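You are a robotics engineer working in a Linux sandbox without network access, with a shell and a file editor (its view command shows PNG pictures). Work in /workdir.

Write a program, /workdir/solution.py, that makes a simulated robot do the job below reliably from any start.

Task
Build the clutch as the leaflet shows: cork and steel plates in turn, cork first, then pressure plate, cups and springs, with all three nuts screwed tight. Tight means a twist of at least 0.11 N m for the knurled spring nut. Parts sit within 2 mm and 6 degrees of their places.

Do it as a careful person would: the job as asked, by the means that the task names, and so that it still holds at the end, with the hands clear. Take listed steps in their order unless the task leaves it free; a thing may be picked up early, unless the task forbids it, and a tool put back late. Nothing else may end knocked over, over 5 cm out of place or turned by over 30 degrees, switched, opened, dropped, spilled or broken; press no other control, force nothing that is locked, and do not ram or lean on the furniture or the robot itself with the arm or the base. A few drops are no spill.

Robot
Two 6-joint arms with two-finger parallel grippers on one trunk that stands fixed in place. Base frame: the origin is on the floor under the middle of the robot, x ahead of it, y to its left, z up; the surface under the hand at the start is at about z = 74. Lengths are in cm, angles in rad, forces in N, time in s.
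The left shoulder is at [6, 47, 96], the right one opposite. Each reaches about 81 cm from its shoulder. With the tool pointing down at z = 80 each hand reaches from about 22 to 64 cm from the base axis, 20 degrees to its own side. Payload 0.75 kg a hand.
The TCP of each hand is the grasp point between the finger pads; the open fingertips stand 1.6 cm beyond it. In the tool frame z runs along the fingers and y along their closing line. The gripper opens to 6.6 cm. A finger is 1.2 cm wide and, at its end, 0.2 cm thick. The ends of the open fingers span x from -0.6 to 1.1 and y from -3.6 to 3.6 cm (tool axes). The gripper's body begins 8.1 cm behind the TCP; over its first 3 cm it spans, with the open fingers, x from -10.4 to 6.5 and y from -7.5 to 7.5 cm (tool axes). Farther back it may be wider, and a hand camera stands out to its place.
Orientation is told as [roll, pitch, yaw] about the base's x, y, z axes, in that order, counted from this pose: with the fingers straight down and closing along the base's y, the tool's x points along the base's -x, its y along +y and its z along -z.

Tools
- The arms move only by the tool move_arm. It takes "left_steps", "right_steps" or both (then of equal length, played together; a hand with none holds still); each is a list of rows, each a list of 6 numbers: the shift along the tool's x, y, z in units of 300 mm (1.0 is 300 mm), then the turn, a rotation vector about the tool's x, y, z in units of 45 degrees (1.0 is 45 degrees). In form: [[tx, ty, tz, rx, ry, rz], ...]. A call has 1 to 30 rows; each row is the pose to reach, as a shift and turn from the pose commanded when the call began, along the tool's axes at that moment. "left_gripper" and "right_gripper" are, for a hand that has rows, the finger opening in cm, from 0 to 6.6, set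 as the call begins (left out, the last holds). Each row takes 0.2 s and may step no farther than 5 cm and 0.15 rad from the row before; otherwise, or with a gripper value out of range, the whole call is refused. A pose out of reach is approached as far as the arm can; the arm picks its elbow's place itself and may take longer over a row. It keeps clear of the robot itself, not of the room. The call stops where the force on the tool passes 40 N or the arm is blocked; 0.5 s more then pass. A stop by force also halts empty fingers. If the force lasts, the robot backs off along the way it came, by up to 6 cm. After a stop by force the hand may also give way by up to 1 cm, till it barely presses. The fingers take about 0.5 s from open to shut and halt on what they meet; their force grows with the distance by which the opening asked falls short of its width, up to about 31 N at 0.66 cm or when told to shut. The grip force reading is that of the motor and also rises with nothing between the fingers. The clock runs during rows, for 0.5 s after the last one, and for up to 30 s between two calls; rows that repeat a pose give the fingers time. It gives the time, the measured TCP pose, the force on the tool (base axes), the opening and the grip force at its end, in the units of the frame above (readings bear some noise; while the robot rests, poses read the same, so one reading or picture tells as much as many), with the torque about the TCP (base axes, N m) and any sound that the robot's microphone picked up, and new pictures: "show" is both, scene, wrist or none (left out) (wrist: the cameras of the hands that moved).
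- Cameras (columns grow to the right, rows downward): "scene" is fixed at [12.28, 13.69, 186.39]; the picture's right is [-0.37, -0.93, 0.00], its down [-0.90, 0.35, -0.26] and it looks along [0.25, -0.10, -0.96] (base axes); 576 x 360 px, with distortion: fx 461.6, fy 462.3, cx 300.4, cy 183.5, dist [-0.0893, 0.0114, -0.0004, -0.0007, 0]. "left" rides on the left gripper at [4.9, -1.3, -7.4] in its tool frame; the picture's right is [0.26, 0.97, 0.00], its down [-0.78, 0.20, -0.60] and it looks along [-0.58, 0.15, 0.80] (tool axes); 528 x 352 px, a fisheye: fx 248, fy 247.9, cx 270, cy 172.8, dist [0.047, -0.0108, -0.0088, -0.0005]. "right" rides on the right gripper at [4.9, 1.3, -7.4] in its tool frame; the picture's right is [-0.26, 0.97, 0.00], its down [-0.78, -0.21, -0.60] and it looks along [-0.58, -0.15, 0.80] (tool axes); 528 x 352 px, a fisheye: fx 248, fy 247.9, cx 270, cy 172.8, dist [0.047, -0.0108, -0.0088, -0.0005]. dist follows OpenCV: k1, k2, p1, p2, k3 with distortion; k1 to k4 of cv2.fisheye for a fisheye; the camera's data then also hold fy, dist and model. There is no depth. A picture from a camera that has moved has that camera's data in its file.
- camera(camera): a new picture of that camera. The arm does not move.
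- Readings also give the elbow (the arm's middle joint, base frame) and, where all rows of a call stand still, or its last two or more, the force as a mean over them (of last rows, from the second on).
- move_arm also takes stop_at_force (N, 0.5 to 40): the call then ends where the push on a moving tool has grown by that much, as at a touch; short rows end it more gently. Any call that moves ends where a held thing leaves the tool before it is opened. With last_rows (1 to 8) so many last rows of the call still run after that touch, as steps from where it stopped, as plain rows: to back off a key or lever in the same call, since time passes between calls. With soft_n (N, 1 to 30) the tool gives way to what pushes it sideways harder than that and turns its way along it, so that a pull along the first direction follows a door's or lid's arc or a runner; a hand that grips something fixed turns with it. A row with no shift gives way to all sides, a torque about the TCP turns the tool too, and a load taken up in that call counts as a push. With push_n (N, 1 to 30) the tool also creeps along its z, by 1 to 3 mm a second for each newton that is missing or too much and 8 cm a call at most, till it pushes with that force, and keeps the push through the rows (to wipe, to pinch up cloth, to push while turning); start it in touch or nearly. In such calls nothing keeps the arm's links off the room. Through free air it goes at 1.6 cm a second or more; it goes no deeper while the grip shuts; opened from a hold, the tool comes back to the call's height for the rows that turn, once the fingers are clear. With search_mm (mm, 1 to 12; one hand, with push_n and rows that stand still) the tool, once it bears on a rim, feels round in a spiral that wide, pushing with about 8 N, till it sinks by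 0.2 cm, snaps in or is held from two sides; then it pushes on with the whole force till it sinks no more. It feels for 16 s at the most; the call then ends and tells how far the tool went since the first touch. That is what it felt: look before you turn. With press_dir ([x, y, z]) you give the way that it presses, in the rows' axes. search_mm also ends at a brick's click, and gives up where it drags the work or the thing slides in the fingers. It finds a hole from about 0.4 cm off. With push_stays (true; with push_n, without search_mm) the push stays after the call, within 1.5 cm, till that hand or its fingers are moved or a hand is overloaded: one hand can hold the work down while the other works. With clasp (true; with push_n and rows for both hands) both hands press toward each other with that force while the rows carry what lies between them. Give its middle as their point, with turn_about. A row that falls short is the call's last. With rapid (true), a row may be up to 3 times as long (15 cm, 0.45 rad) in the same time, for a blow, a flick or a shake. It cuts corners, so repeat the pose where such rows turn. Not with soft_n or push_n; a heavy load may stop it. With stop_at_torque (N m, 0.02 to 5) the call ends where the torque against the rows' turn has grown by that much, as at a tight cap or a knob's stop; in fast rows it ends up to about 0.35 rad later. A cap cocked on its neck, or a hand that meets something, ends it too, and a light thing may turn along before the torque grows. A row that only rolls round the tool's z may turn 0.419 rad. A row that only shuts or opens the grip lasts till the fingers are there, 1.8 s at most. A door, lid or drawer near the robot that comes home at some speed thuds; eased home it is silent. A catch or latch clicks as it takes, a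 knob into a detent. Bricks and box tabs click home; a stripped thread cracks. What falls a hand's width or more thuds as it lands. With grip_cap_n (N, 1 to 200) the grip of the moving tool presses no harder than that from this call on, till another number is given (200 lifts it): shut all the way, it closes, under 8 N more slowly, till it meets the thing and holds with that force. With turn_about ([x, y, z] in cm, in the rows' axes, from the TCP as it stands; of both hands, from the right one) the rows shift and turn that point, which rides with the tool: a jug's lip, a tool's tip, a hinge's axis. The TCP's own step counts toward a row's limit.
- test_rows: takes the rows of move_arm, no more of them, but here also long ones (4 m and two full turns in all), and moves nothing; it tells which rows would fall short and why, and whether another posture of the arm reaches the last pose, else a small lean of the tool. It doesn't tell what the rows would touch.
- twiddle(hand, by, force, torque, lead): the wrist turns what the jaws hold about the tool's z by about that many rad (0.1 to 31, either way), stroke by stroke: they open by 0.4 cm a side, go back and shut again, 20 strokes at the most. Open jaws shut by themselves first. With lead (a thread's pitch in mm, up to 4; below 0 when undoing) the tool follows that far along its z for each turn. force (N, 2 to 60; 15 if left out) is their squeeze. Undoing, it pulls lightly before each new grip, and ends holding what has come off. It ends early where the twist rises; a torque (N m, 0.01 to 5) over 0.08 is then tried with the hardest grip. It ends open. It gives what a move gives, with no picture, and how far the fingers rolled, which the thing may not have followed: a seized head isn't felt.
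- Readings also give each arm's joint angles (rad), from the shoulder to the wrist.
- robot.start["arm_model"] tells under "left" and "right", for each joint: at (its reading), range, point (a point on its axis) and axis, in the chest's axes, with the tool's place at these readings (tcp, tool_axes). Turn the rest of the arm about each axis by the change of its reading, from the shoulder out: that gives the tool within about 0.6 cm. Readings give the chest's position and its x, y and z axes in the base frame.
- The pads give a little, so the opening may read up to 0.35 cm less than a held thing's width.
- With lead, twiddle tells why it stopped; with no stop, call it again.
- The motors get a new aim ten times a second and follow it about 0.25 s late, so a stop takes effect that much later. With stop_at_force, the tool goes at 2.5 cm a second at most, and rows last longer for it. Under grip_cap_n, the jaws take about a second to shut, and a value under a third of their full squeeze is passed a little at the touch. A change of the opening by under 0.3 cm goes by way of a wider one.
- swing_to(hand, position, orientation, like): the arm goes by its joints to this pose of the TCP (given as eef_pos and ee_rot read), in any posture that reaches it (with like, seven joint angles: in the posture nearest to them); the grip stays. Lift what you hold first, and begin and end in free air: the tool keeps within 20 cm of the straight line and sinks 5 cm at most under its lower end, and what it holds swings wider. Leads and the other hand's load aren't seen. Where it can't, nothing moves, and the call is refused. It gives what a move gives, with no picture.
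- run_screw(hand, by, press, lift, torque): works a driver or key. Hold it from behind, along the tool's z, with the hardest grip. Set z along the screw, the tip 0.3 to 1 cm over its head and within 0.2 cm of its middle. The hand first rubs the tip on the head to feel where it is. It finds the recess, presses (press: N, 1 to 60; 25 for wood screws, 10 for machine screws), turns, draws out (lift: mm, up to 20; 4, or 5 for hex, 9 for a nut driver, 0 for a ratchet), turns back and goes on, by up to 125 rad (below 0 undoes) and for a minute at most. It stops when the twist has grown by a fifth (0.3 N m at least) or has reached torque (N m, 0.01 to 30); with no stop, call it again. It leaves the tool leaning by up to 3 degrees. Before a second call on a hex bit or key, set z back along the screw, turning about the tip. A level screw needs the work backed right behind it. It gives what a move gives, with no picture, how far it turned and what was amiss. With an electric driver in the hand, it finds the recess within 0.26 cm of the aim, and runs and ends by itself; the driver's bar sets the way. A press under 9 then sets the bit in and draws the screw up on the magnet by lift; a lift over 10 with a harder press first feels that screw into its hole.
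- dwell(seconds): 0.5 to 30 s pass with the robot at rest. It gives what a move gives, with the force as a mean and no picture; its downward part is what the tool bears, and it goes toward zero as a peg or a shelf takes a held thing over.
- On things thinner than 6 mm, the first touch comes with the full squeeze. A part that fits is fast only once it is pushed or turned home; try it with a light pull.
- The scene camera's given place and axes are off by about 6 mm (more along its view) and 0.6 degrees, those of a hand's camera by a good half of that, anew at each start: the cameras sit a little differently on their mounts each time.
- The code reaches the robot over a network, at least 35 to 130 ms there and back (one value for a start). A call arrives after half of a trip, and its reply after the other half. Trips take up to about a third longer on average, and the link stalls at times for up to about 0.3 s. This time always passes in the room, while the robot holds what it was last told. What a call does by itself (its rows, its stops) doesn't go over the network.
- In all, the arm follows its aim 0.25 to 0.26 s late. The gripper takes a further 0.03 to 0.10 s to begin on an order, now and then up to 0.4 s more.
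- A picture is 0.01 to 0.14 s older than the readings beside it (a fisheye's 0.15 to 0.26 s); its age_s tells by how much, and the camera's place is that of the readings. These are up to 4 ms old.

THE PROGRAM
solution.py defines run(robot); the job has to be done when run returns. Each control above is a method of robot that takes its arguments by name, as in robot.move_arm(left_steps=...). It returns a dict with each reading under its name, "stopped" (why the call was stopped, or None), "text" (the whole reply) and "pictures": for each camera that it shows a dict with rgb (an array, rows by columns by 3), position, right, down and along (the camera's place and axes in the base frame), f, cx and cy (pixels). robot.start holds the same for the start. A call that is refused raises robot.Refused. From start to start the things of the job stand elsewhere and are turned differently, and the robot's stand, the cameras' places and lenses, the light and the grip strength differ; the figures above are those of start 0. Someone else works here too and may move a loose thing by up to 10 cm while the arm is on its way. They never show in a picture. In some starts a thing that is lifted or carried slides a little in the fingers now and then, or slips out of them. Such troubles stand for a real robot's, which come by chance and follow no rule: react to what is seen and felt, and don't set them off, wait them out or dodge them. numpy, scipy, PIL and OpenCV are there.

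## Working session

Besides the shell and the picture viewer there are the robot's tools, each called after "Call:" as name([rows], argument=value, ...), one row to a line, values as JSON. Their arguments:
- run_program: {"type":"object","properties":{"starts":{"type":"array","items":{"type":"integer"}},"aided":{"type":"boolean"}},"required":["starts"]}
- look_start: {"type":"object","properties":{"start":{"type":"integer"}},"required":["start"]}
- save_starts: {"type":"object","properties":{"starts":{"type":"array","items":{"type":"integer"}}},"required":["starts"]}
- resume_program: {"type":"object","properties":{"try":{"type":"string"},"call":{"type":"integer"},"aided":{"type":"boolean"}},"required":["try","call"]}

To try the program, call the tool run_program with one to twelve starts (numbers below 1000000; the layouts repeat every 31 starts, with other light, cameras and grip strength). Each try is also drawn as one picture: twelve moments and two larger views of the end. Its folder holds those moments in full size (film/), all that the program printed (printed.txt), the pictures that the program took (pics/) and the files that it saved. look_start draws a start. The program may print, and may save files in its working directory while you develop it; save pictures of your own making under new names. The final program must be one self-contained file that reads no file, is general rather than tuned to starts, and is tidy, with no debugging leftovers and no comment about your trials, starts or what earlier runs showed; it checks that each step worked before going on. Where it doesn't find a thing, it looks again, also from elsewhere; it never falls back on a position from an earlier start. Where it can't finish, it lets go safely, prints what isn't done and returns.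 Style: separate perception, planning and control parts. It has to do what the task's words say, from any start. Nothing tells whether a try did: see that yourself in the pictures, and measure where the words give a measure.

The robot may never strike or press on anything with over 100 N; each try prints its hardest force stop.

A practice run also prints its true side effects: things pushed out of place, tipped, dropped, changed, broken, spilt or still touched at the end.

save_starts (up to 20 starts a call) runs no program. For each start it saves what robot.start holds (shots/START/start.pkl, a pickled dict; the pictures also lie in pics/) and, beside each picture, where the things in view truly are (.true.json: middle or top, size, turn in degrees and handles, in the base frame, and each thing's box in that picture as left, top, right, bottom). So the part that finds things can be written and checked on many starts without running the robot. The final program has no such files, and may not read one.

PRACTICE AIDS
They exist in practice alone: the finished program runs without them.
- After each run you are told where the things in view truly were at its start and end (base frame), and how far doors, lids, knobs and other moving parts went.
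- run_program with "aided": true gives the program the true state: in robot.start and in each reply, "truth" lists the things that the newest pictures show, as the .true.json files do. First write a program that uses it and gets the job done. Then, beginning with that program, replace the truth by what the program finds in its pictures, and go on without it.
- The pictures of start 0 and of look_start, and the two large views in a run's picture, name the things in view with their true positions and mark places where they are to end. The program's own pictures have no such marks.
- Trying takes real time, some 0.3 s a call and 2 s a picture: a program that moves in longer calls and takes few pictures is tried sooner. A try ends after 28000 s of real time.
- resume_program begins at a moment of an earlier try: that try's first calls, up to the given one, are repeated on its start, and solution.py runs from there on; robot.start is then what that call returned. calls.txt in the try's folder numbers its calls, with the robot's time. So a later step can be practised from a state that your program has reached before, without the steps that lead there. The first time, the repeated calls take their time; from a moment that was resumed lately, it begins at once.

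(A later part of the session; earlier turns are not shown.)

```bash
cd /workdir && wc -l src/*.py && ls runs | tail -15 && cat /tmp/plan_all.txt | tail -40; ps aux | grep python | head
```

```text
   207 src/a_geometry.py
   468 src/b_shapes.py
   400 src/c_vision.py
   143 src/d_calibration.py
   207 src/e_scene.py
   100 src/h_space.py
   350 src/i_plan.py
   224 src/k_arm.py
   176 src/l_work.py
   123 src/m_survey.py
   143 src/n_fit.py
   122 src/o_nut.py
   144 src/p_job.py
  2807 total
021_start28
021_start4
021_start8
022_start28
023_start0
023_start10
023_start11
023_start17
023_start21
023_start24
023_start30
023_start4
023_start5
023_start7
023_start9
0 [50.5  8.6] cpu 65 co l0:0.5 | st l30:3.2 | co l0:0.5 | st r0:3.0>l0:1.0 | co l0:0.5 | st r0:3.1>l0:1.0 | co l0:0.6 | pr r42:2.8 | cu l12:0.3 | cu l0:0.0 | cu l12:0.3 | sp l12:0.3 | sp l0:0.1 | sp l12:0.3 | nu ~r54:6.7 [l 4/6 2.6] | nu  [l 0/0 2.6] | nu  [l 3/3 2.6]
1 [51.7 13. ] cpu 92 co l0:0.4 | st r0:8.1_>l0:2.9 | co l0:0.4 | st r0:8.2_>l0:2.9 | co l0:0.7 | st r0:8.2_>l0:2.9 | co l0:0.7 | pr r0:3.5_>l0:0.4 | cu l12:0.3 | cu l0:0.0 | cu l0:0.1 | sp l12:0.3 | sp l0:0.0 | sp l22:0.5 | nu l30:1.0 [l 0/0 2.6] | nu  [l 0/0 2.6] | nu  [l 0/0 2.6]
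2 [42.3  9.1] cpu 25 co l0:0.4 | st r22:2.6 | co l0:0.4 | st r22:2.7 | co l0:0.7 | st A(0.0)r22:2.6 | co l0:0.7 | pr l30:1.9 | cu l0:0.0 | cu l0:0.0 | cu l12:0.4 | sp l0:0.0 | sp l0:0.0 | sp l12:0.3 | nu l12:0.5 [l 0/0 2.6] | nu  [l 0/0 2.6] | nu  [l 0/0 2.6]
3 [52.   2.9] cpu 26 co l8:1.2 | st r30:2.7 | co l8:1.2 | st r30:2.8 | co l8:1.4 | st A(0.0)r30:2.9 | co l8:1.4 | pr r30:2.0 | cu l22:0.7 | cu l12:0.4 | cu l-22:1.0 | sp l22:0.6 | sp l12:0.4 | sp l22:0.7 | nu l30:0.8 [l 18/24 1.2] | nu  [l 9/10 2.6] | nu  [l 16/20 2.6]
4 [47.  24.1] cpu 72 co l0:0.4 | st l0:1.0 | co l0:0.4 | st r0:2.8>l0:0.7 | co l0:0.4 | st r0:2.8>l0:0.7 | co l0:0.7 | pr r15:2.5>l0:0.4 | cu l0:0.0 | cu l12:0.4 | cu l12:0.6 | sp l0:0.0 | sp l12:0.4 | sp l22:2.0 | nu l0:0.0 [l 0/0 2.6] | nu  [l 0/0 2.6] | nu  [l 0/0 2.6]
5 [44.9  9.3] cpu 55 co l0:0.4 | st r30:3.0 | co l0:0.4 | st r30:3.0 | co l0:0.4 | st r0:3.3>l0:0.9 | co l0:0.7 | pr r30:2.7 | cu l0:0.0 | cu l0:0.0 | cu ~l0:6.4>~l-62:1.7 | sp l0:0.0 | sp l0:0.0 | sp r30:0.8 | nu l12:0.7 [l 0/0 2.6] | nu  [l 0/0 2.6] | nu  [l 0/0 2.6]
6 [46.5 19. ] cpu 55 co l0:0.4 | st r22:4.5>l15:2.0 | co l0:0.4 | st r22:4.8>l15:2.0 | co l0:0.4 | st A(0.0)l15:2.0 | co l0:0.6 | pr r0:3.2>l15:1.2 | cu l0:0.0 | cu l0:0.0 | cu l12:0.4 | sp l0:0.0 | sp l0:0.0 | sp ~l-62:4.1 | nu l0:0.1 [l 0/0 2.6] | nu  [l 0/0 2.6] | nu  [l 0/0 2.6]
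7 [48.6 13.7] cpu 59 co l0:0.4 | st r8:4.4>l22:2.3 | co l0:0.4 | st r8:4.4>l22:2.3 | co l0:0.5 | st r22:4.8>l22:2.3 | co l8:1.1 | pr r30:4.1>l30:1.9 | cu l0:0.0 | cu l-42:2.0 | cu D[-4.2  0. ]l12l36:1.3 | sp l0:0.1 | sp l30:1.0 | sp r54:2.1 | nu ~l-90:11.0>~l-62:5.2 [l 0/0 2.6] | nu  [l 0/0 2.6] | nu  [l 0/0 2.6]
8 [52.8  3.3] cpu 40 co l15:1.3 | st r30:2.8 | co l8:1.3 | st r30:2.8 | co l8:1.4 | st r0:4.8>r30:2.8 | co l8:1.4 | pr r30:2.2 | cu l22:0.7 | cu l12:0.5 | cu r30:0.9 | sp l22:0.7 | sp l12:0.5 | sp l22:0.7 | nu l30:0.8 [l 20/26 1.0] | nu  [l 10/12 2.6] | nu  [l 16/21 2.6]
9 [51.2 24.5] cpu 46 co l0:0.4 | st l0:0.9 | co l0:0.4 | st r30:6.4_>l0:1.7 | co l0:0.4 | st r30:6.7_>l0:1.7 | co l0:0.4 | pr l30:1.9 | cu l0:0.0 | cu l0:0.0 | cu l0:0.0 | sp l0:0.0 | sp l12:0.6 | sp ~l-62:2.7 | nu l0:0.0 [l 0/0 2.6] | nu  [l 0/0 2.6] | nu  [l 0/0 2.6]
10 [ 47.6 -10.2] cpu 95 co l0:3.5>r15:1.5 | st r0:0.8 | co l0:3.5>r15:1.5 | st r0:0.8 | co l0:3.6>r15:1.5 | st r0:1.0 | co l0:3.7>r15:1.5 | pr r0:0.4 | cu r0:0.1 | cu r0:0.0 | cu r0:0.0 | sp r0:0.1 | sp r0:0.0 | sp l42:1.2 | nu r0:0.2 [r 0/0 2.6] | nu  [r 0/0 2.6] | nu  [r 0/0 2.6]
11 [46.8 19.3] cpu 57 co l0:0.4 | st r22:4.8>l22:2.5 | co l0:0.4 | st r22:4.9>l22:2.5 | co l0:0.6 | st A(0.0)l0:1.3 | co l0:0.7 | pr r0:2.5>l0:0.5 | cu l0:0.0 | cu l0:0.0 | cu l0:0.1 | sp l0:0.0 | sp l0:0.0 | sp l12:0.4 | nu l0:0.0 [l 0/0 2.6] | nu  [l 0/0 2.6] | nu  [l 0/0 2.6]
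12 [47.3 18.4] cpu 53 co l0:0.4 | st l8:1.6 | co l0:0.4 | st r30:5.4>l30:3.0 | co l0:0.4 | st r30:5.4>l30:3.0 | co l0:0.4 | pr l30:2.0 | cu l0:0.0 | cu l0:0.0 | cu l0:0.0 | sp l0:0.0 | sp l0:0.0 | sp l0:0.0 | nu l0:0.0 [l 0/0 2.6] | nu  [l 0/0 2.6] | nu  [l 0/0 2.6]
13 [42.3  9.2] cpu 39 co l0:0.4 | st r22:2.6 | co l0:0.4 | st r22:2.6 | co l0:0.4 | st r22:3.3 | co l0:0.4 | pr r30:1.9 | cu l0:0.0 | cu l12:0.3 | cu l12:0.5 | sp l0:0.0 | sp l22:0.7 | sp r22:0.6 | nu r36:1.0 [l 0/0 2.6] | nu  [l 0/0 2.6] | nu  [l 0/0 2.6]
14 [58.6 13.5] cpu 35 co l0:0.7 | st l30:3.4 | co l0:0.7 | st r0:3.5>l0:1.5 | co l0:0.7 | st A(0.2)r0:inf | co l0:0.9 | pr l15:1.5 | cu l22:0.5 | cu l12:0.3 | cu l-22:0.7 | sp l22:0.5 | sp l12:0.3 | sp l36:1.2 | nu r0:2.7>l22:0.7 [l 15/20 2.6] | nu  [l 6/8 2.6] | nu  [l 10/14 2.6]
15 [44.4  4. ] cpu 19 co l0:0.4 | st r8:1.6 | co l0:0.4 | st r8:1.7 | co l0:0.4 | st r8:2.0 | co l0:0.7 | pr r15:1.5 | cu l0:0.0 | cu l0:0.3 | cu l12:0.4 | sp l0:0.0 | sp l12:0.3 | sp r22:0.5 | nu l12:0.5 [l 0/0 2.6] | nu  [l 0/0 2.6] | nu  [l 3/3 2.6]
16 [47.3 14. ] cpu 82 co l0:0.4 | st r0:3.1>l0:1.0 | co l0:0.4 | st r-15:3.2>l0:1.0 | co l0:0.4 | st r0:3.3>l0:1.0 | co l0:0.4 | pr r15:3.4>l15:1.3 | cu l0:0.3 | cu l0:0.0 | cu l0:0.0 | sp l12:0.3 | sp l0:0.0 | sp D[-4.2  0. ]l12l36:1.2 | nu l0:0.0 [l 0/0 2.6] | nu  [l 0/0 2.6] | nu  [l 0/0 2.6]
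17 [55.4 -0.5] cpu 35 co l30:2.2 | st r30:2.9 | co l30:2.3 | st r30:4.6 | co l30:2.3 | st A(0.0)r30:3.1 | co l0:4.3>l30:2.3 | pr r30:2.1 | cu ~l36:1.5 | cu l30:0.9 | cu l48:3.0 | sp r36:1.0 | sp l30:0.7 | sp l36:0.9 | nu r42:1.4 [r 30/39 0.6] | nu  [l 22/28 0.8] | nu  [r 20/26 1.0]
18 [51.5 24. ] cpu 35 co l0:0.4 | st r0:5.1>l30:3.1 | co l0:0.4 | st r0:5.2>l30:3.1 | co l0:0.4 | st A(0.1)l0:1.0 | co l0:0.5 | pr l42:2.8 | cu l0:0.0 | cu l0:0.0 | cu l0:0.2 | sp l0:0.0 | sp l0:0.0 | sp r30:2.2>l0:0.0 | nu l0:0.0 [l 0/0 2.6] | nu  [l 0/0 2.6] | nu  [l 0/0 2.6]
19 [45.3 -1.1] cpu 18 co l0:0.7 | st r0:0.8 | co l0:0.7 | st r0:0.8 | co l0:0.8 | st r0:0.8 | co l0:0.9 | pr r15:1.2 | cu l22:0.6 | cu l12:0.3 | cu r22:0.6 | sp r12:0.5 | sp r30:1.0 | sp l22:2.0 | nu l22:0.5 [r 9/10 2.6] | nu  [l 4/4 2.6] | nu  [r 0/0 2.6]
20 [38.   4.2] cpu 21 co l0:0.4 | st r0:0.8 | co l0:0.4 | st A(0.0)r0:0.8 | co l0:0.6 | st r0:0.8 | co l0:0.7 | pr r15:1.2 | cu l0:0.0 | cu l22:0.9 | cu r36:1.1 | sp l0:0.0 | sp r22:0.5 | sp r22:0.6 | nu r12:0.4 [l 0/0 2.6] | nu  [l 0/0 2.6] | nu  [l 0/0 2.6]
21 [55.  28.9] cpu 38 co l0:0.4 | st l0:1.0 | co l0:0.4 | st r30:3.0>l0:0.7 | co l0:0.5 | st A(0.3)r0:inf | co l0:0.6 | pr l15:1.2 | cu l0:0.0 | cu l0:0.0 | cu l0:0.0 | sp l0:0.0 | sp l-12:0.9 | sp  | nu l0:0.0 [l 0/0 2.6] | nu ~l0:11.3>~l-62:5.2 [l 0/0 2.6] | nu  [l 0/0 2.6]
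22 [38.4 12.9] cpu 22 co l0:0.4 | st r30:2.8 | co l0:0.4 | st r30:3.0 | co l0:0.5 | st A(0.0)r30:2.8 | co l0:0.5 | pr r30:2.4 | cu l0:0.0 | cu l0:0.0 | cu l12:0.4 | sp l12:0.3 | sp l22:0.6 | sp  | nu l0:0.1 [l 0/0 2.6] | nu r36:1.0 [l 0/0 2.6] | nu  [l 0/0 2.6]
23 [49.63 12.23] cpu 46 co l0:0.4 | st l30:2.8 | co l0:0.4 | st r0:3.1>l0:1.1 | co l0:0.4 | st A(0.0)r0:8.5_>l0:2.9 | co l0:0.4 | pr l30:2.1 | cu l12:0.3 | cu l0:0.0 | cu l0:0.1 | sp l12:0.3 | sp l0:0.0 | sp l22:0.6 | nu D[-3. -3.]l12l22:0.8 [l 0/0 2.6] | nu  [l 0/0 2.6] | nu  [l 0/0 2.6]
24 [50.7 17.8] cpu 49 co l0:0.4 | st r30:3.9>l0:1.2 | co l0:0.4 | st A(0.0)l8:1.8 | co l0:0.4 | st r0:3.0>l0:0.7 | co l0:0.6 | pr r0:2.4>l0:0.4 | cu l0:0.0 | cu l0:0.0 | cu l0:0.1 | sp l0:0.0 | sp l0:0.0 | sp r30:2.4>l0:0.0 | nu r30:2.4>l0:0.0 [l 0/0 2.6] | nu  [l 0/0 2.6] | nu  [l 0/0 2.6]
25 [53.8 24.4] cpu 37 co l0:0.4 | st l0:2.4 | co l0:0.4 | st A(0.1)r22:4.4_>l0:0.8 | co l0:0.4 | st r22:5.0_>l0:0.8 | co l0:0.5 | pr l15:1.2 | cu l0:0.0 | cu l0:0.0 | cu l0:1.2 | sp l0:0.0 | sp l0:0.0 | sp ~l-90:10.8>~l-62:3.1 | nu l12:0.4 [l 0/0 2.6] | nu  [l 0/0 2.6] | nu  [l 0/0 2.6]
26 [45.9 20.2] cpu 36 co l0:0.4 | st l0:1.5 | co l0:0.4 | st r0:3.0>l0:0.7 | co l0:0.4 | st A(0.0)r30:5.1>l15:2.1 | co l0:0.5 | pr l15:1.2 | cu l0:0.0 | cu l0:0.0 | cu l12:0.4 | sp l0:0.2 | sp  | sp  | nu l0:0.0 [l 0/0 2.6] | nu l0:0.0 [l 0/0 2.6] | nu r30:2.5>l0:0.0 [l 0/0 2.6]
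27 [53.9  3.5] cpu 18 co l-15:1.5 | st r30:3.0 | co l15:1.5 | st r30:3.0 | co l-15:1.6 | st r30:3.3 | co l-15:1.6 | pr r30:2.4 | cu l30:0.8 | cu l22:0.5 | cu ~l54:5.3 | sp l30:0.7 | sp l22:0.5 | sp l22:0.8 | nu l30:0.8 [l 21/27 0.9] | nu  [l 12/15 2.6] | nu  [l 18/22 1.2]
28 [39.7 19.8] cpu 41 co l0:0.4 | st l8:1.2 | co l0:0.4 | st r0:2.7>l0:0.7 | co l0:0.6 | st r0:2.9>l0:0.7 | co l0:0.7 | pr l30:2.5 | cu l0:0.0 | cu l0:0.0 | cu l0:0.0 | sp l0:0.0 | sp l0:0.0 | sp l12:0.3 | nu l22:0.7 [l 0/0 2.6] | nu  [l 0/0 2.6] | nu  [l 0/0 2.6]
29 [54.9  3.9] cpu 16 co l-15:1.6 | st r30:3.2 | co l-15:1.6 | st r30:4.2 | co l-15:1.6 | st A(0.0)r30:3.5 | co l-15:1.7 | pr r42:2.8 | cu l30:0.8 | cu l22:0.5 | cu r30:1.0 | sp l30:0.7 | sp l22:0.5 | sp l30:0.9 | nu l30:0.9 [l 22/28 0.8] | nu  [l 12/15 2.6] | nu  [l 21/26 0.9]
30 [50.4 13.2] cpu 60 co l0:0.4 | st r0:3.3>l0:1.3 | co l0:0.4 | st r0:3.3>l0:1.3 | co l0:0.4 | st r0:3.3>l0:1.3 | co l0:0.7 | pr r15:3.5>l15:1.4 | cu l0:0.2 | cu l0:0.0 | cu l0:0.0 | sp l22:0.6 | sp l36:1.1 | sp ~l-62:4.4 | nu r0:2.3>l12:0.3 [l 0/0 2.6] | nu  [l 0/0 2.6] | nu  [l 0/0 2.6]
agent     6695  0.0  0.0   4320  2696 ?        S    00:19   0:00 grep python
```

```bash
cd /workdir && cat src/k_arm.py src/l_work.py
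```

```text
# --------------------------------------------------------------------------
# Control: one arm
# --------------------------------------------------------------------------

class Arm:
    """Moves one hand to true poses.

    A joint follows its aim only once that lies beyond the joint's friction (PLAY) and its
    sag, so the aims are led by that much; `slack` is where each aim lies within the play.
    """

    PLAY = np.array([2.5, 5.0, 5.0, 1.5, 1.5, 4.0]) * 1e-3
    LOADED_PLAY = np.array([0.0, 0.011, 0.0, 0.0, 0.0, 0.0])
    LIGHT = np.array([0, 0, 0, 1, 1, 1])
    SAG = np.array([-0.022, -0.02, 0.0])
    ROW_SHIFT, ROW_TURN, MOST_ROWS = 4.0, 0.13, 30

    def __init__(self, robot, hand, calibration):
        self.robot, self.hand, self.calibration = robot, hand, calibration
        self.linkage = calibration.linkage[hand]
        self.slack, self.lag = np.zeros(6), np.zeros(6)
        self.read(robot.start)

    def read(self, reply):
        self.joints = self.linkage.joints(read_tool(reply, self.hand))
        self.gap = reply[self.hand + "_finger_gap"]
        self.torque = np.array(reply[self.hand + "_wrist_torque"])
        self.reply = reply

    def tool(self):
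        return self.calibration.tool(self.hand, self.joints)

    def joints_for(self, tool):
        return self.calibration.joints(self.hand, tool, 0.15)

    def holds(self):
        """Whether something keeps the shut fingers apart."""
        return self.gap > 0.5

    def play(self, joints):
        return self.PLAY + self.LOADED_PLAY * self.linkage.levers(joints)[0]

    def aim(self, joints, slack):
        aim = joints + slack
        aim[Calibration.SAGGING] += self.SAG * self.linkage.levers(joints)
        return aim

    def aims(self, path):
        """The poses to command for passing through joint readings, and the readings and slack at the end."""
        slack, before = self.slack * self.LIGHT, self.joints
        poses = [self.linkage.forward(self.aim(self.joints, self.slack))]
        for joints in path:
            moving = np.abs(joints - before) > 4e-4
            slack = np.where(moving, self.play(joints) * np.sign(joints - before), slack)
            before = np.where(moving, joints, before)
            last, following = poses[-1], self.linkage.forward(self.aim(before, slack))
            step = step_between(last, following)
            count = 1 + int(max(np.linalg.norm(step[:3]) / 4.9, np.linalg.norm(step[3:]) / 0.147))
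            poses += [blend(last, following, (k + 1) / count) for k in range(count)]
        return poses, before, slack

    def send(self, steps, gap=None, **options):
        """Plays steps from the commanded pose, in cm and rad along the tool's axes."""
        rows = [list(np.r_[step[:3] / 30, step[3:] / (np.pi / 4)]) for step in np.array(steps, float)]
        if gap is not None:
            options[self.hand + "_gripper"] = float(np.clip(gap, 0, 6.6))
        try:
            self.read(self.robot.move_arm(**{self.hand + "_steps": rows}, **options))
        except self.robot.Refused as refusal:
            raise Setback("a move was refused: %s" % refusal) from refusal

    def follow(self, path, gap=None, rest=0, **options):
        """Passes through joint readings, one a row, and stays at the last for `rest` more rows."""
        poses, joints, slack = self.aims(path)
        if len(poses) - 1 + rest > self.MOST_ROWS:
            part = min(len(path) * 2 // 3, self.MOST_ROWS - 4)
            self.follow(path[:part], gap, **{**options, "show": "none"})
            return self.follow(path[part:], None, rest, **options)
        before, play = self.joints, self.play(joints)
        self.send([step_between(poses[0], aim) for aim in poses[1:] + poses[-1:] * rest], gap, **options)
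        self.lag = slack + joints - self.joints
        driven = (np.abs(slack) > 0.9 * play) & (np.abs(self.joints - before) > 1.5e-3)
        self.slack = np.clip(self.lag, -play, play)
        self.slack += 0.6 * driven * (slack - self.slack)
        self.heed_stop()

    def heed_block(self):
        """Notes that the last move fell short because the hand met something."""
        self.slack = self.lag

    def heed_stop(self):
        """A stop puts the aims where the joints are; any but the asked one on torque is a setback."""
        if self.reply["stopped"]:
            self.slack = self.joints - self.aim(self.joints, 0)
            if "left the tool" in self.reply["stopped"]:
                raise Slip("a part slipped out of the fingers")
            if "torque grew" not in self.reply["stopped"]:
                raise Setback(self.reply["stopped"])

    def roll(self, angle, pivot, stride=0.4, **options):
        """Turns the wrist alone, about a line along the fingers; this shakes the other joints to their aims."""
        count = 1 + int(abs(angle) / stride)
        self.send([np.r_[0, 0, 0, 0, 0, angle * (k + 1) / count] for k in range(count)],
                  turn_about=[float(pivot[0]), float(pivot[1]), 0.0], **options)
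        self.slack = self.slack * np.exp(-(angle / 3) ** 2)
        self.slack[5] = np.sign(angle) * self.PLAY[5]
        self.heed_stop()

    def swivel(self, angle, pivot, press=0.0, **options):
        """Turns the hand slowly clockwise about the vertical through a riding point, aiming lower by `press`."""
        shares, tool = np.linspace(0, 1, 2 + int(abs(angle) / 0.07))[1:], raised(self.tool(), -press)
        self.follow([self.joints_for(swivelled(tool, pivot, share * angle)) for share in shares], **options)

    def stir(self, tool, point, heights, radii):
        """Circles a riding point about its place by the wrist, while the arm takes it through heights over it."""
        start, path = raised(self.tool(), self.miss(tool, point)[2]), []
        for k, (height, radius) in enumerate(zip(heights, radii)):
            path.append(self.nudged(self.joints_for(raised(start, height)), shifted(tool, radius * heading(k)), point))
        self.follow(path)
        self.heed_block()

    def rows_for(self, start, end, stride):
        step = step_between(start, end)
        return 1 + int(max(np.linalg.norm(step[:3]) / stride, np.linalg.norm(step[3:]) / self.ROW_TURN))

    def glide(self, tool, stride=2.0, **options):
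        """Goes straight to a pose."""
        start = self.tool()
        count = self.rows_for(start, tool, stride)
        self.follow([self.joints_for(blend(start, tool, (k + 1) / count)) for k in range(count)], **options)

    def travel(self, waypoints, **options):
        """Goes through joint readings, easing in and out."""
        corners = np.array([self.joints] + list(waypoints))
        fine = np.concatenate([np.linspace(a, b, 20, endpoint=False) for a, b in zip(corners, corners[1:])]
                              + [corners[-1:]])
        tools = [self.linkage.forward(joints) for joints in fine]
        steps = np.array([step_between(a, b) for a, b in zip(tools, tools[1:])])
        costs = np.maximum(np.linalg.norm(steps[:, :3], axis=1) / self.ROW_SHIFT,
                           np.linalg.norm(steps[:, 3:], axis=1) / self.ROW_TURN) + 1e-9
        progress = np.r_[0, np.cumsum(costs)]
        count = int(progress[-1] + 3)
        pace = np.minimum(np.minimum(np.arange(count), np.arange(count)[::-1]) * 0.35 + 0.3, 1.0)
        marks = np.cumsum(pace) / pace.sum() * progress[-1]
        self.follow(np.array([np.interp(marks, progress, column) for column in fine.T]).T, **options)

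    def miss(self, tool, point):
        """How far a point that rides with the tool is from where a pose would put it, and the turn about the vertical."""
        return self.miss_at(self.joints, tool, point)

    def miss_at(self, joints, tool, point):
        now = self.calibration.tool(self.hand, joints)
        return np.r_[apply(tool, point) - apply(now, point), turn_vector(tool[:3, :3] @ now[:3, :3].T)[2]]

    def nudged(self, joints, tool, point):
        """Joint readings with the wrist so changed that a riding point is over its place."""
        joints = joints.copy()
        for _ in range(2):
            axes, pivots = (rows[3:] for rows in self.linkage.axes(joints + self.calibration.offsets(self.hand, joints)))
            answer = np.c_[np.cross(axes, apply(tool, point) - pivots)[:, :2], axes[:, 2]].T
            joints[3:] += np.linalg.solve(answer, self.miss_at(joints, tool, point)[[0, 1, 3]])
        return joints

    def edge(self, tool, point, stride=1.0, **options):
        """Brings a riding point to its place: the height by the arm, the rest by the wrist, which has little play."""
        rise = self.miss(tool, point)[2]
        joints = self.nudged(self.joints_for(raised(self.tool(), rise)) if abs(rise) > 0.12 else self.joints, tool, point)
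        count = 1 + int(max(abs(rise) / stride, np.abs(joints - self.joints).max() / self.ROW_TURN))
        self.follow(np.linspace(self.joints, joints, count + 1)[1:], **options)
        note('    edge %.2f' % rise, self.miss(tool, point))

    def descend(self, tool, point):
        """Lowers a riding point to its place in ever shorter steps; tells whether nothing stopped it short."""
        shortfall, surplus = 0.0, np.zeros(6)
        for _ in range(5):
            left = -self.miss(tool, point)[2]
            if left < 0.13 or shortfall > 0.7:
                break
            aim = raised(tool, min(0.25 * left, 0.35) * (left > 0.2))
            self.edge(aim, point, 0.4)
            shortfall += max(-self.miss(aim, point)[2], 0)
            surplus += self.lag - self.slack
        if shortfall > 0.7:
            self.slack = self.slack + surplus
        return self.miss(tool, point)[2] > -0.3

    def haul(self, shift):
        """Draws something heavy along, pulling harder step by step, and eases off at the end."""
        start, surplus, length = self.tool(), np.zeros(6), np.linalg.norm(shift)
        for _ in range(14):
            done = (self.tool() - start)[:3, 3] @ unit(shift)
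            note('haul %.2f' % done, step_between(start, self.tool()), surplus, self.reply[self.hand + '_contact_force'], self.gap)
            if done > length - 0.3:
                break
            self.glide(shifted(start, min(done + 1.0, length) * unit(shift)), 0.3, rest=1)
            surplus += self.lag - self.slack
        self.slack = self.slack + surplus
        self.follow([self.joints], rest=2)

    def alight(self, tool, point, within):
        """Comes down to a pose in free air, from above again if it sank too far."""
        for _ in range(3):
            self.descend(tool, point)
            self.settle(tool, point, 0.1, 2)
            if self.miss(tool, point)[2] < within:
                return
            self.edge(raised(tool, 0.1), point, 0.4)

    def settle(self, tool, point, within=0.07, tries=4):
        """Corrects the hand till the readings put a riding point over its place."""
        for _ in range(tries):
            miss = self.miss(tool, point)
            if np.hypot(miss[0], miss[1]) < within and abs(miss[3]) < 0.012:
                return
            self.edge(raised(tool, -miss[2]), point)

    def grip(self, gap, **options):
        self.follow([self.joints], gap, rest=2, **options)

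    def shot(self):
        """The picture of the last reply."""
        return Shot(self.hand, self.joints, self.gap, self.reply["pictures"][self.hand])


# --------------------------------------------------------------------------
# Control: looking, picking up and putting down
# --------------------------------------------------------------------------

SEE = {"rest": 2, "show": "wrist"}


class Load:
    """A part in a hand, and its pose in the tool's frame."""

    def __init__(self, part, hold, held):
        self.part, self.hold, self.held = part, hold, held
        self.shape = part.shape

    def points(self):
        return apply(self.held, self.shape.extent())

    def foot(self):
        """The middle of the part's underside, in the tool's frame."""
        return apply(self.held, self.shape.bottom * UP)

    def true_hold(self):
        return self.hold._replace(tool=inverse(self.held))


class Worker:
    """Handles the loose parts, with one arm at a time."""

    def __init__(self, robot):
        self.scene = Scene(robot.start)
        self.space = Space(self.scene)
        self.planner = Planner(self.scene, self.space)
        self.arms = {hand: Arm(robot, hand, self.scene.calibration) for hand in SIDES}
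        self.arm, self.load = self.arms["left"], None
        self.parked = set()

    def park(self, hand):
        if hand not in self.parked:
            self.arm = self.arms[hand]
            self.go(pose(DOWNWARD, (32, 50 * SIDES[hand], 100)))
            self.parked.add(hand)

    def use(self, hand):
        """Makes a hand the working one, with the other out of its way."""
        for other in set(SIDES) - {hand}:
            self.park(other)
        self.arm = self.arms[hand]
        self.parked.discard(hand)

    def go(self, tool, **options):
        arm = self.arm
        points = [HAND_BODY, finger_points(max(arm.gap, options.get("gap") or 0))[::3]]
        points += [self.load.points()] if self.load else []
        arm.travel(self.space.route(arm.hand, arm.joints, arm.joints_for(tool), np.concatenate(points)), **options)

    def rise(self, height=Planner.HOVER):
        self.arm.glide(raised(self.arm.tool(), height), 1.5, **SEE)

    def picture(self):
        return self.scene.calibration.picture(self.arm.shot())

    def look(self, target, distance, spin=0.0, slant=0.0, hands=SIDES):
        """Takes a picture of a point with the hand that sees it best; gives None if none does."""
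        views = []
        for hand in hands:
            cost, tool = self.space.view(hand, np.asarray(target, float), distance, spin, slant)
            views.append((cost + 0.25 * (hand != self.arm.hand), hand, tool))
        _, hand, tool = min(views, key=first)
        if tool is None:
            return None
        self.use(hand)
        self.go(tool, gap=6.6, **SEE)
        return self.picture()

    def sight(self, part, reach):
        """Finds a loose part anew in the newest picture, and gives the change of its pose."""
        place = self.scene.refit(self.picture(), part, reach)
        if place is None:
            self.scene.lose(part)
            raise Setback("the %s is not where it was" % part.shape.name)
        change, part.pose = place @ inverse(part.pose), place
        return change

    def pick(self, part, move):
        self.use(move.hand)
        arm, hold = self.arm, move.hold
        tool = self.planner.attempt = move.grasp @ hold.tool
        self.go(raised(tool, Planner.HOVER), gap=max(hold.width + ROOM, 4.0), **SEE)
        tool = self.sight(part, 1.2) @ tool
        arm.glide(raised(tool, 2.0), 1.0, **SEE)
        tool = self.sight(part, 0.4) @ tool
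        arm.edge(raised(tool, 1.1), hold.pinch, gap=hold.width + ROOM + 0.3)
        arm.settle(tool, hold.pinch, 0.2)
        arm.alight(tool, hold.pinch, 0.17 if isinstance(part.shape, Plate) else 0.3)
        arm.grip(0)
        note('gap', arm.gap, 'of', hold.width, arm.miss(tool, hold.pinch))
        if abs(arm.gap - hold.width + 0.12) > 0.35:
            arm.grip(max(arm.gap, hold.width) + ROOM)
            self.scene.lose(part)
            raise Setback("the fingers missed the %s" % part.shape.name)
        held = inverse(arm.tool()) @ tool @ inverse(hold.tool)
        held[1, 3] -= apply(held, apply(hold.tool, hold.pinch))[1]
        self.load = Load(part, hold, held)
        self.scene.parts.remove(part)
        self.rise()
        self.check_load(firm=False)

    def check_load(self, firm=True):
        """Finds how the part lies in the fingers now, and gives the picture."""
        load, tool, picture = self.load, self.arm.tool(), self.picture()
        if not self.arm.holds():
            raise Setback("the %s slipped out" % load.shape.name)
        fit = self.scene.refit_held(picture, tool, load.shape, load.held, firm)
        note('held', in_tool(load.held, inverse(tool) @ fit.pose), '%.2f %d gap %.2f' % (fit.support, fit.count, self.arm.gap), tell(fit.pose), true_near(load.shape, fit.pose))
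        load.held, load.part.pose = inverse(tool) @ fit.pose, fit.pose
        return picture

    def let_go(self):
        self.arm.grip(max(self.arm.gap, self.load.hold.width) + 0.5)
        self.load = None

    def put_down(self, place):
        """Sets the held part down; `place` is its pose there."""
        arm, load = self.arm, self.load
        self.go(raised(place, Planner.HOVER) @ inverse(load.held), **SEE)
        self.check_load()
        arm.glide(raised(place, 1.2) @ inverse(load.held), 1.2)
        tool = raised(place, 0.05) @ inverse(load.held)
        arm.descend(tool, load.foot())
        note('put miss', arm.miss(tool, load.foot()))
        load.part.pose = shifted(place, -arm.miss(tool, load.foot())[:3] * (1, 1, 0))
        self.scene.parts.append(load.part)
        self.let_go()
        self.rise()
        self.sight(load.part, 0.8)

    def drag_basket(self, shift):
        """Draws the basket a little way over the table, by one of its studs."""
        hand, tool = self.planner.stud_grip(shift)
        self.use(hand)
        arm, basket = self.arm, self.scene.basket
        held = inverse(tool) @ basket.pose
        self.go(raised(tool, Planner.HOVER), gap=1.6, **SEE)
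        self.sight_basket()
        tool = basket.pose @ inverse(held)
        arm.glide(raised(tool, 2.8), 1.0)
        arm.settle(tool, TIP, 0.15)
        arm.descend(tool, TIP)
        try:
            arm.grip(0)
            arm.haul(shift)
        finally:
            basket.pose = shifted(basket.pose, -arm.miss(tool, TIP)[:3] * (1, 1, 0))
            arm.grip(1.6)
        self.rise()
        self.scene.spot_basket(self.picture(), basket.pose[:3, 3], 3)
        self.sight_basket()

    def sight_basket(self):
        """Finds the basket anew in the newest picture."""
        if not self.scene.refit_basket(self.picture()):
            self.scene.basket_lost = True
            raise Setback("the basket is not where it was")

    def withdraw(self):
        """Takes the hand up and away from a step that failed; what it still holds is set down."""
        arm, load = self.arm, self.load
        if load and not arm.holds():
            self.scene.leads.append(Thing(load.shape, arm.tool() @ load.held))
            self.load = None
        if arm.tool()[2, 3] < TABLE + 14:
            self.rise()
        if self.load:
            self.put_down(self.planner.resting_place(arm.hand, load.true_hold(), load.part))
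```

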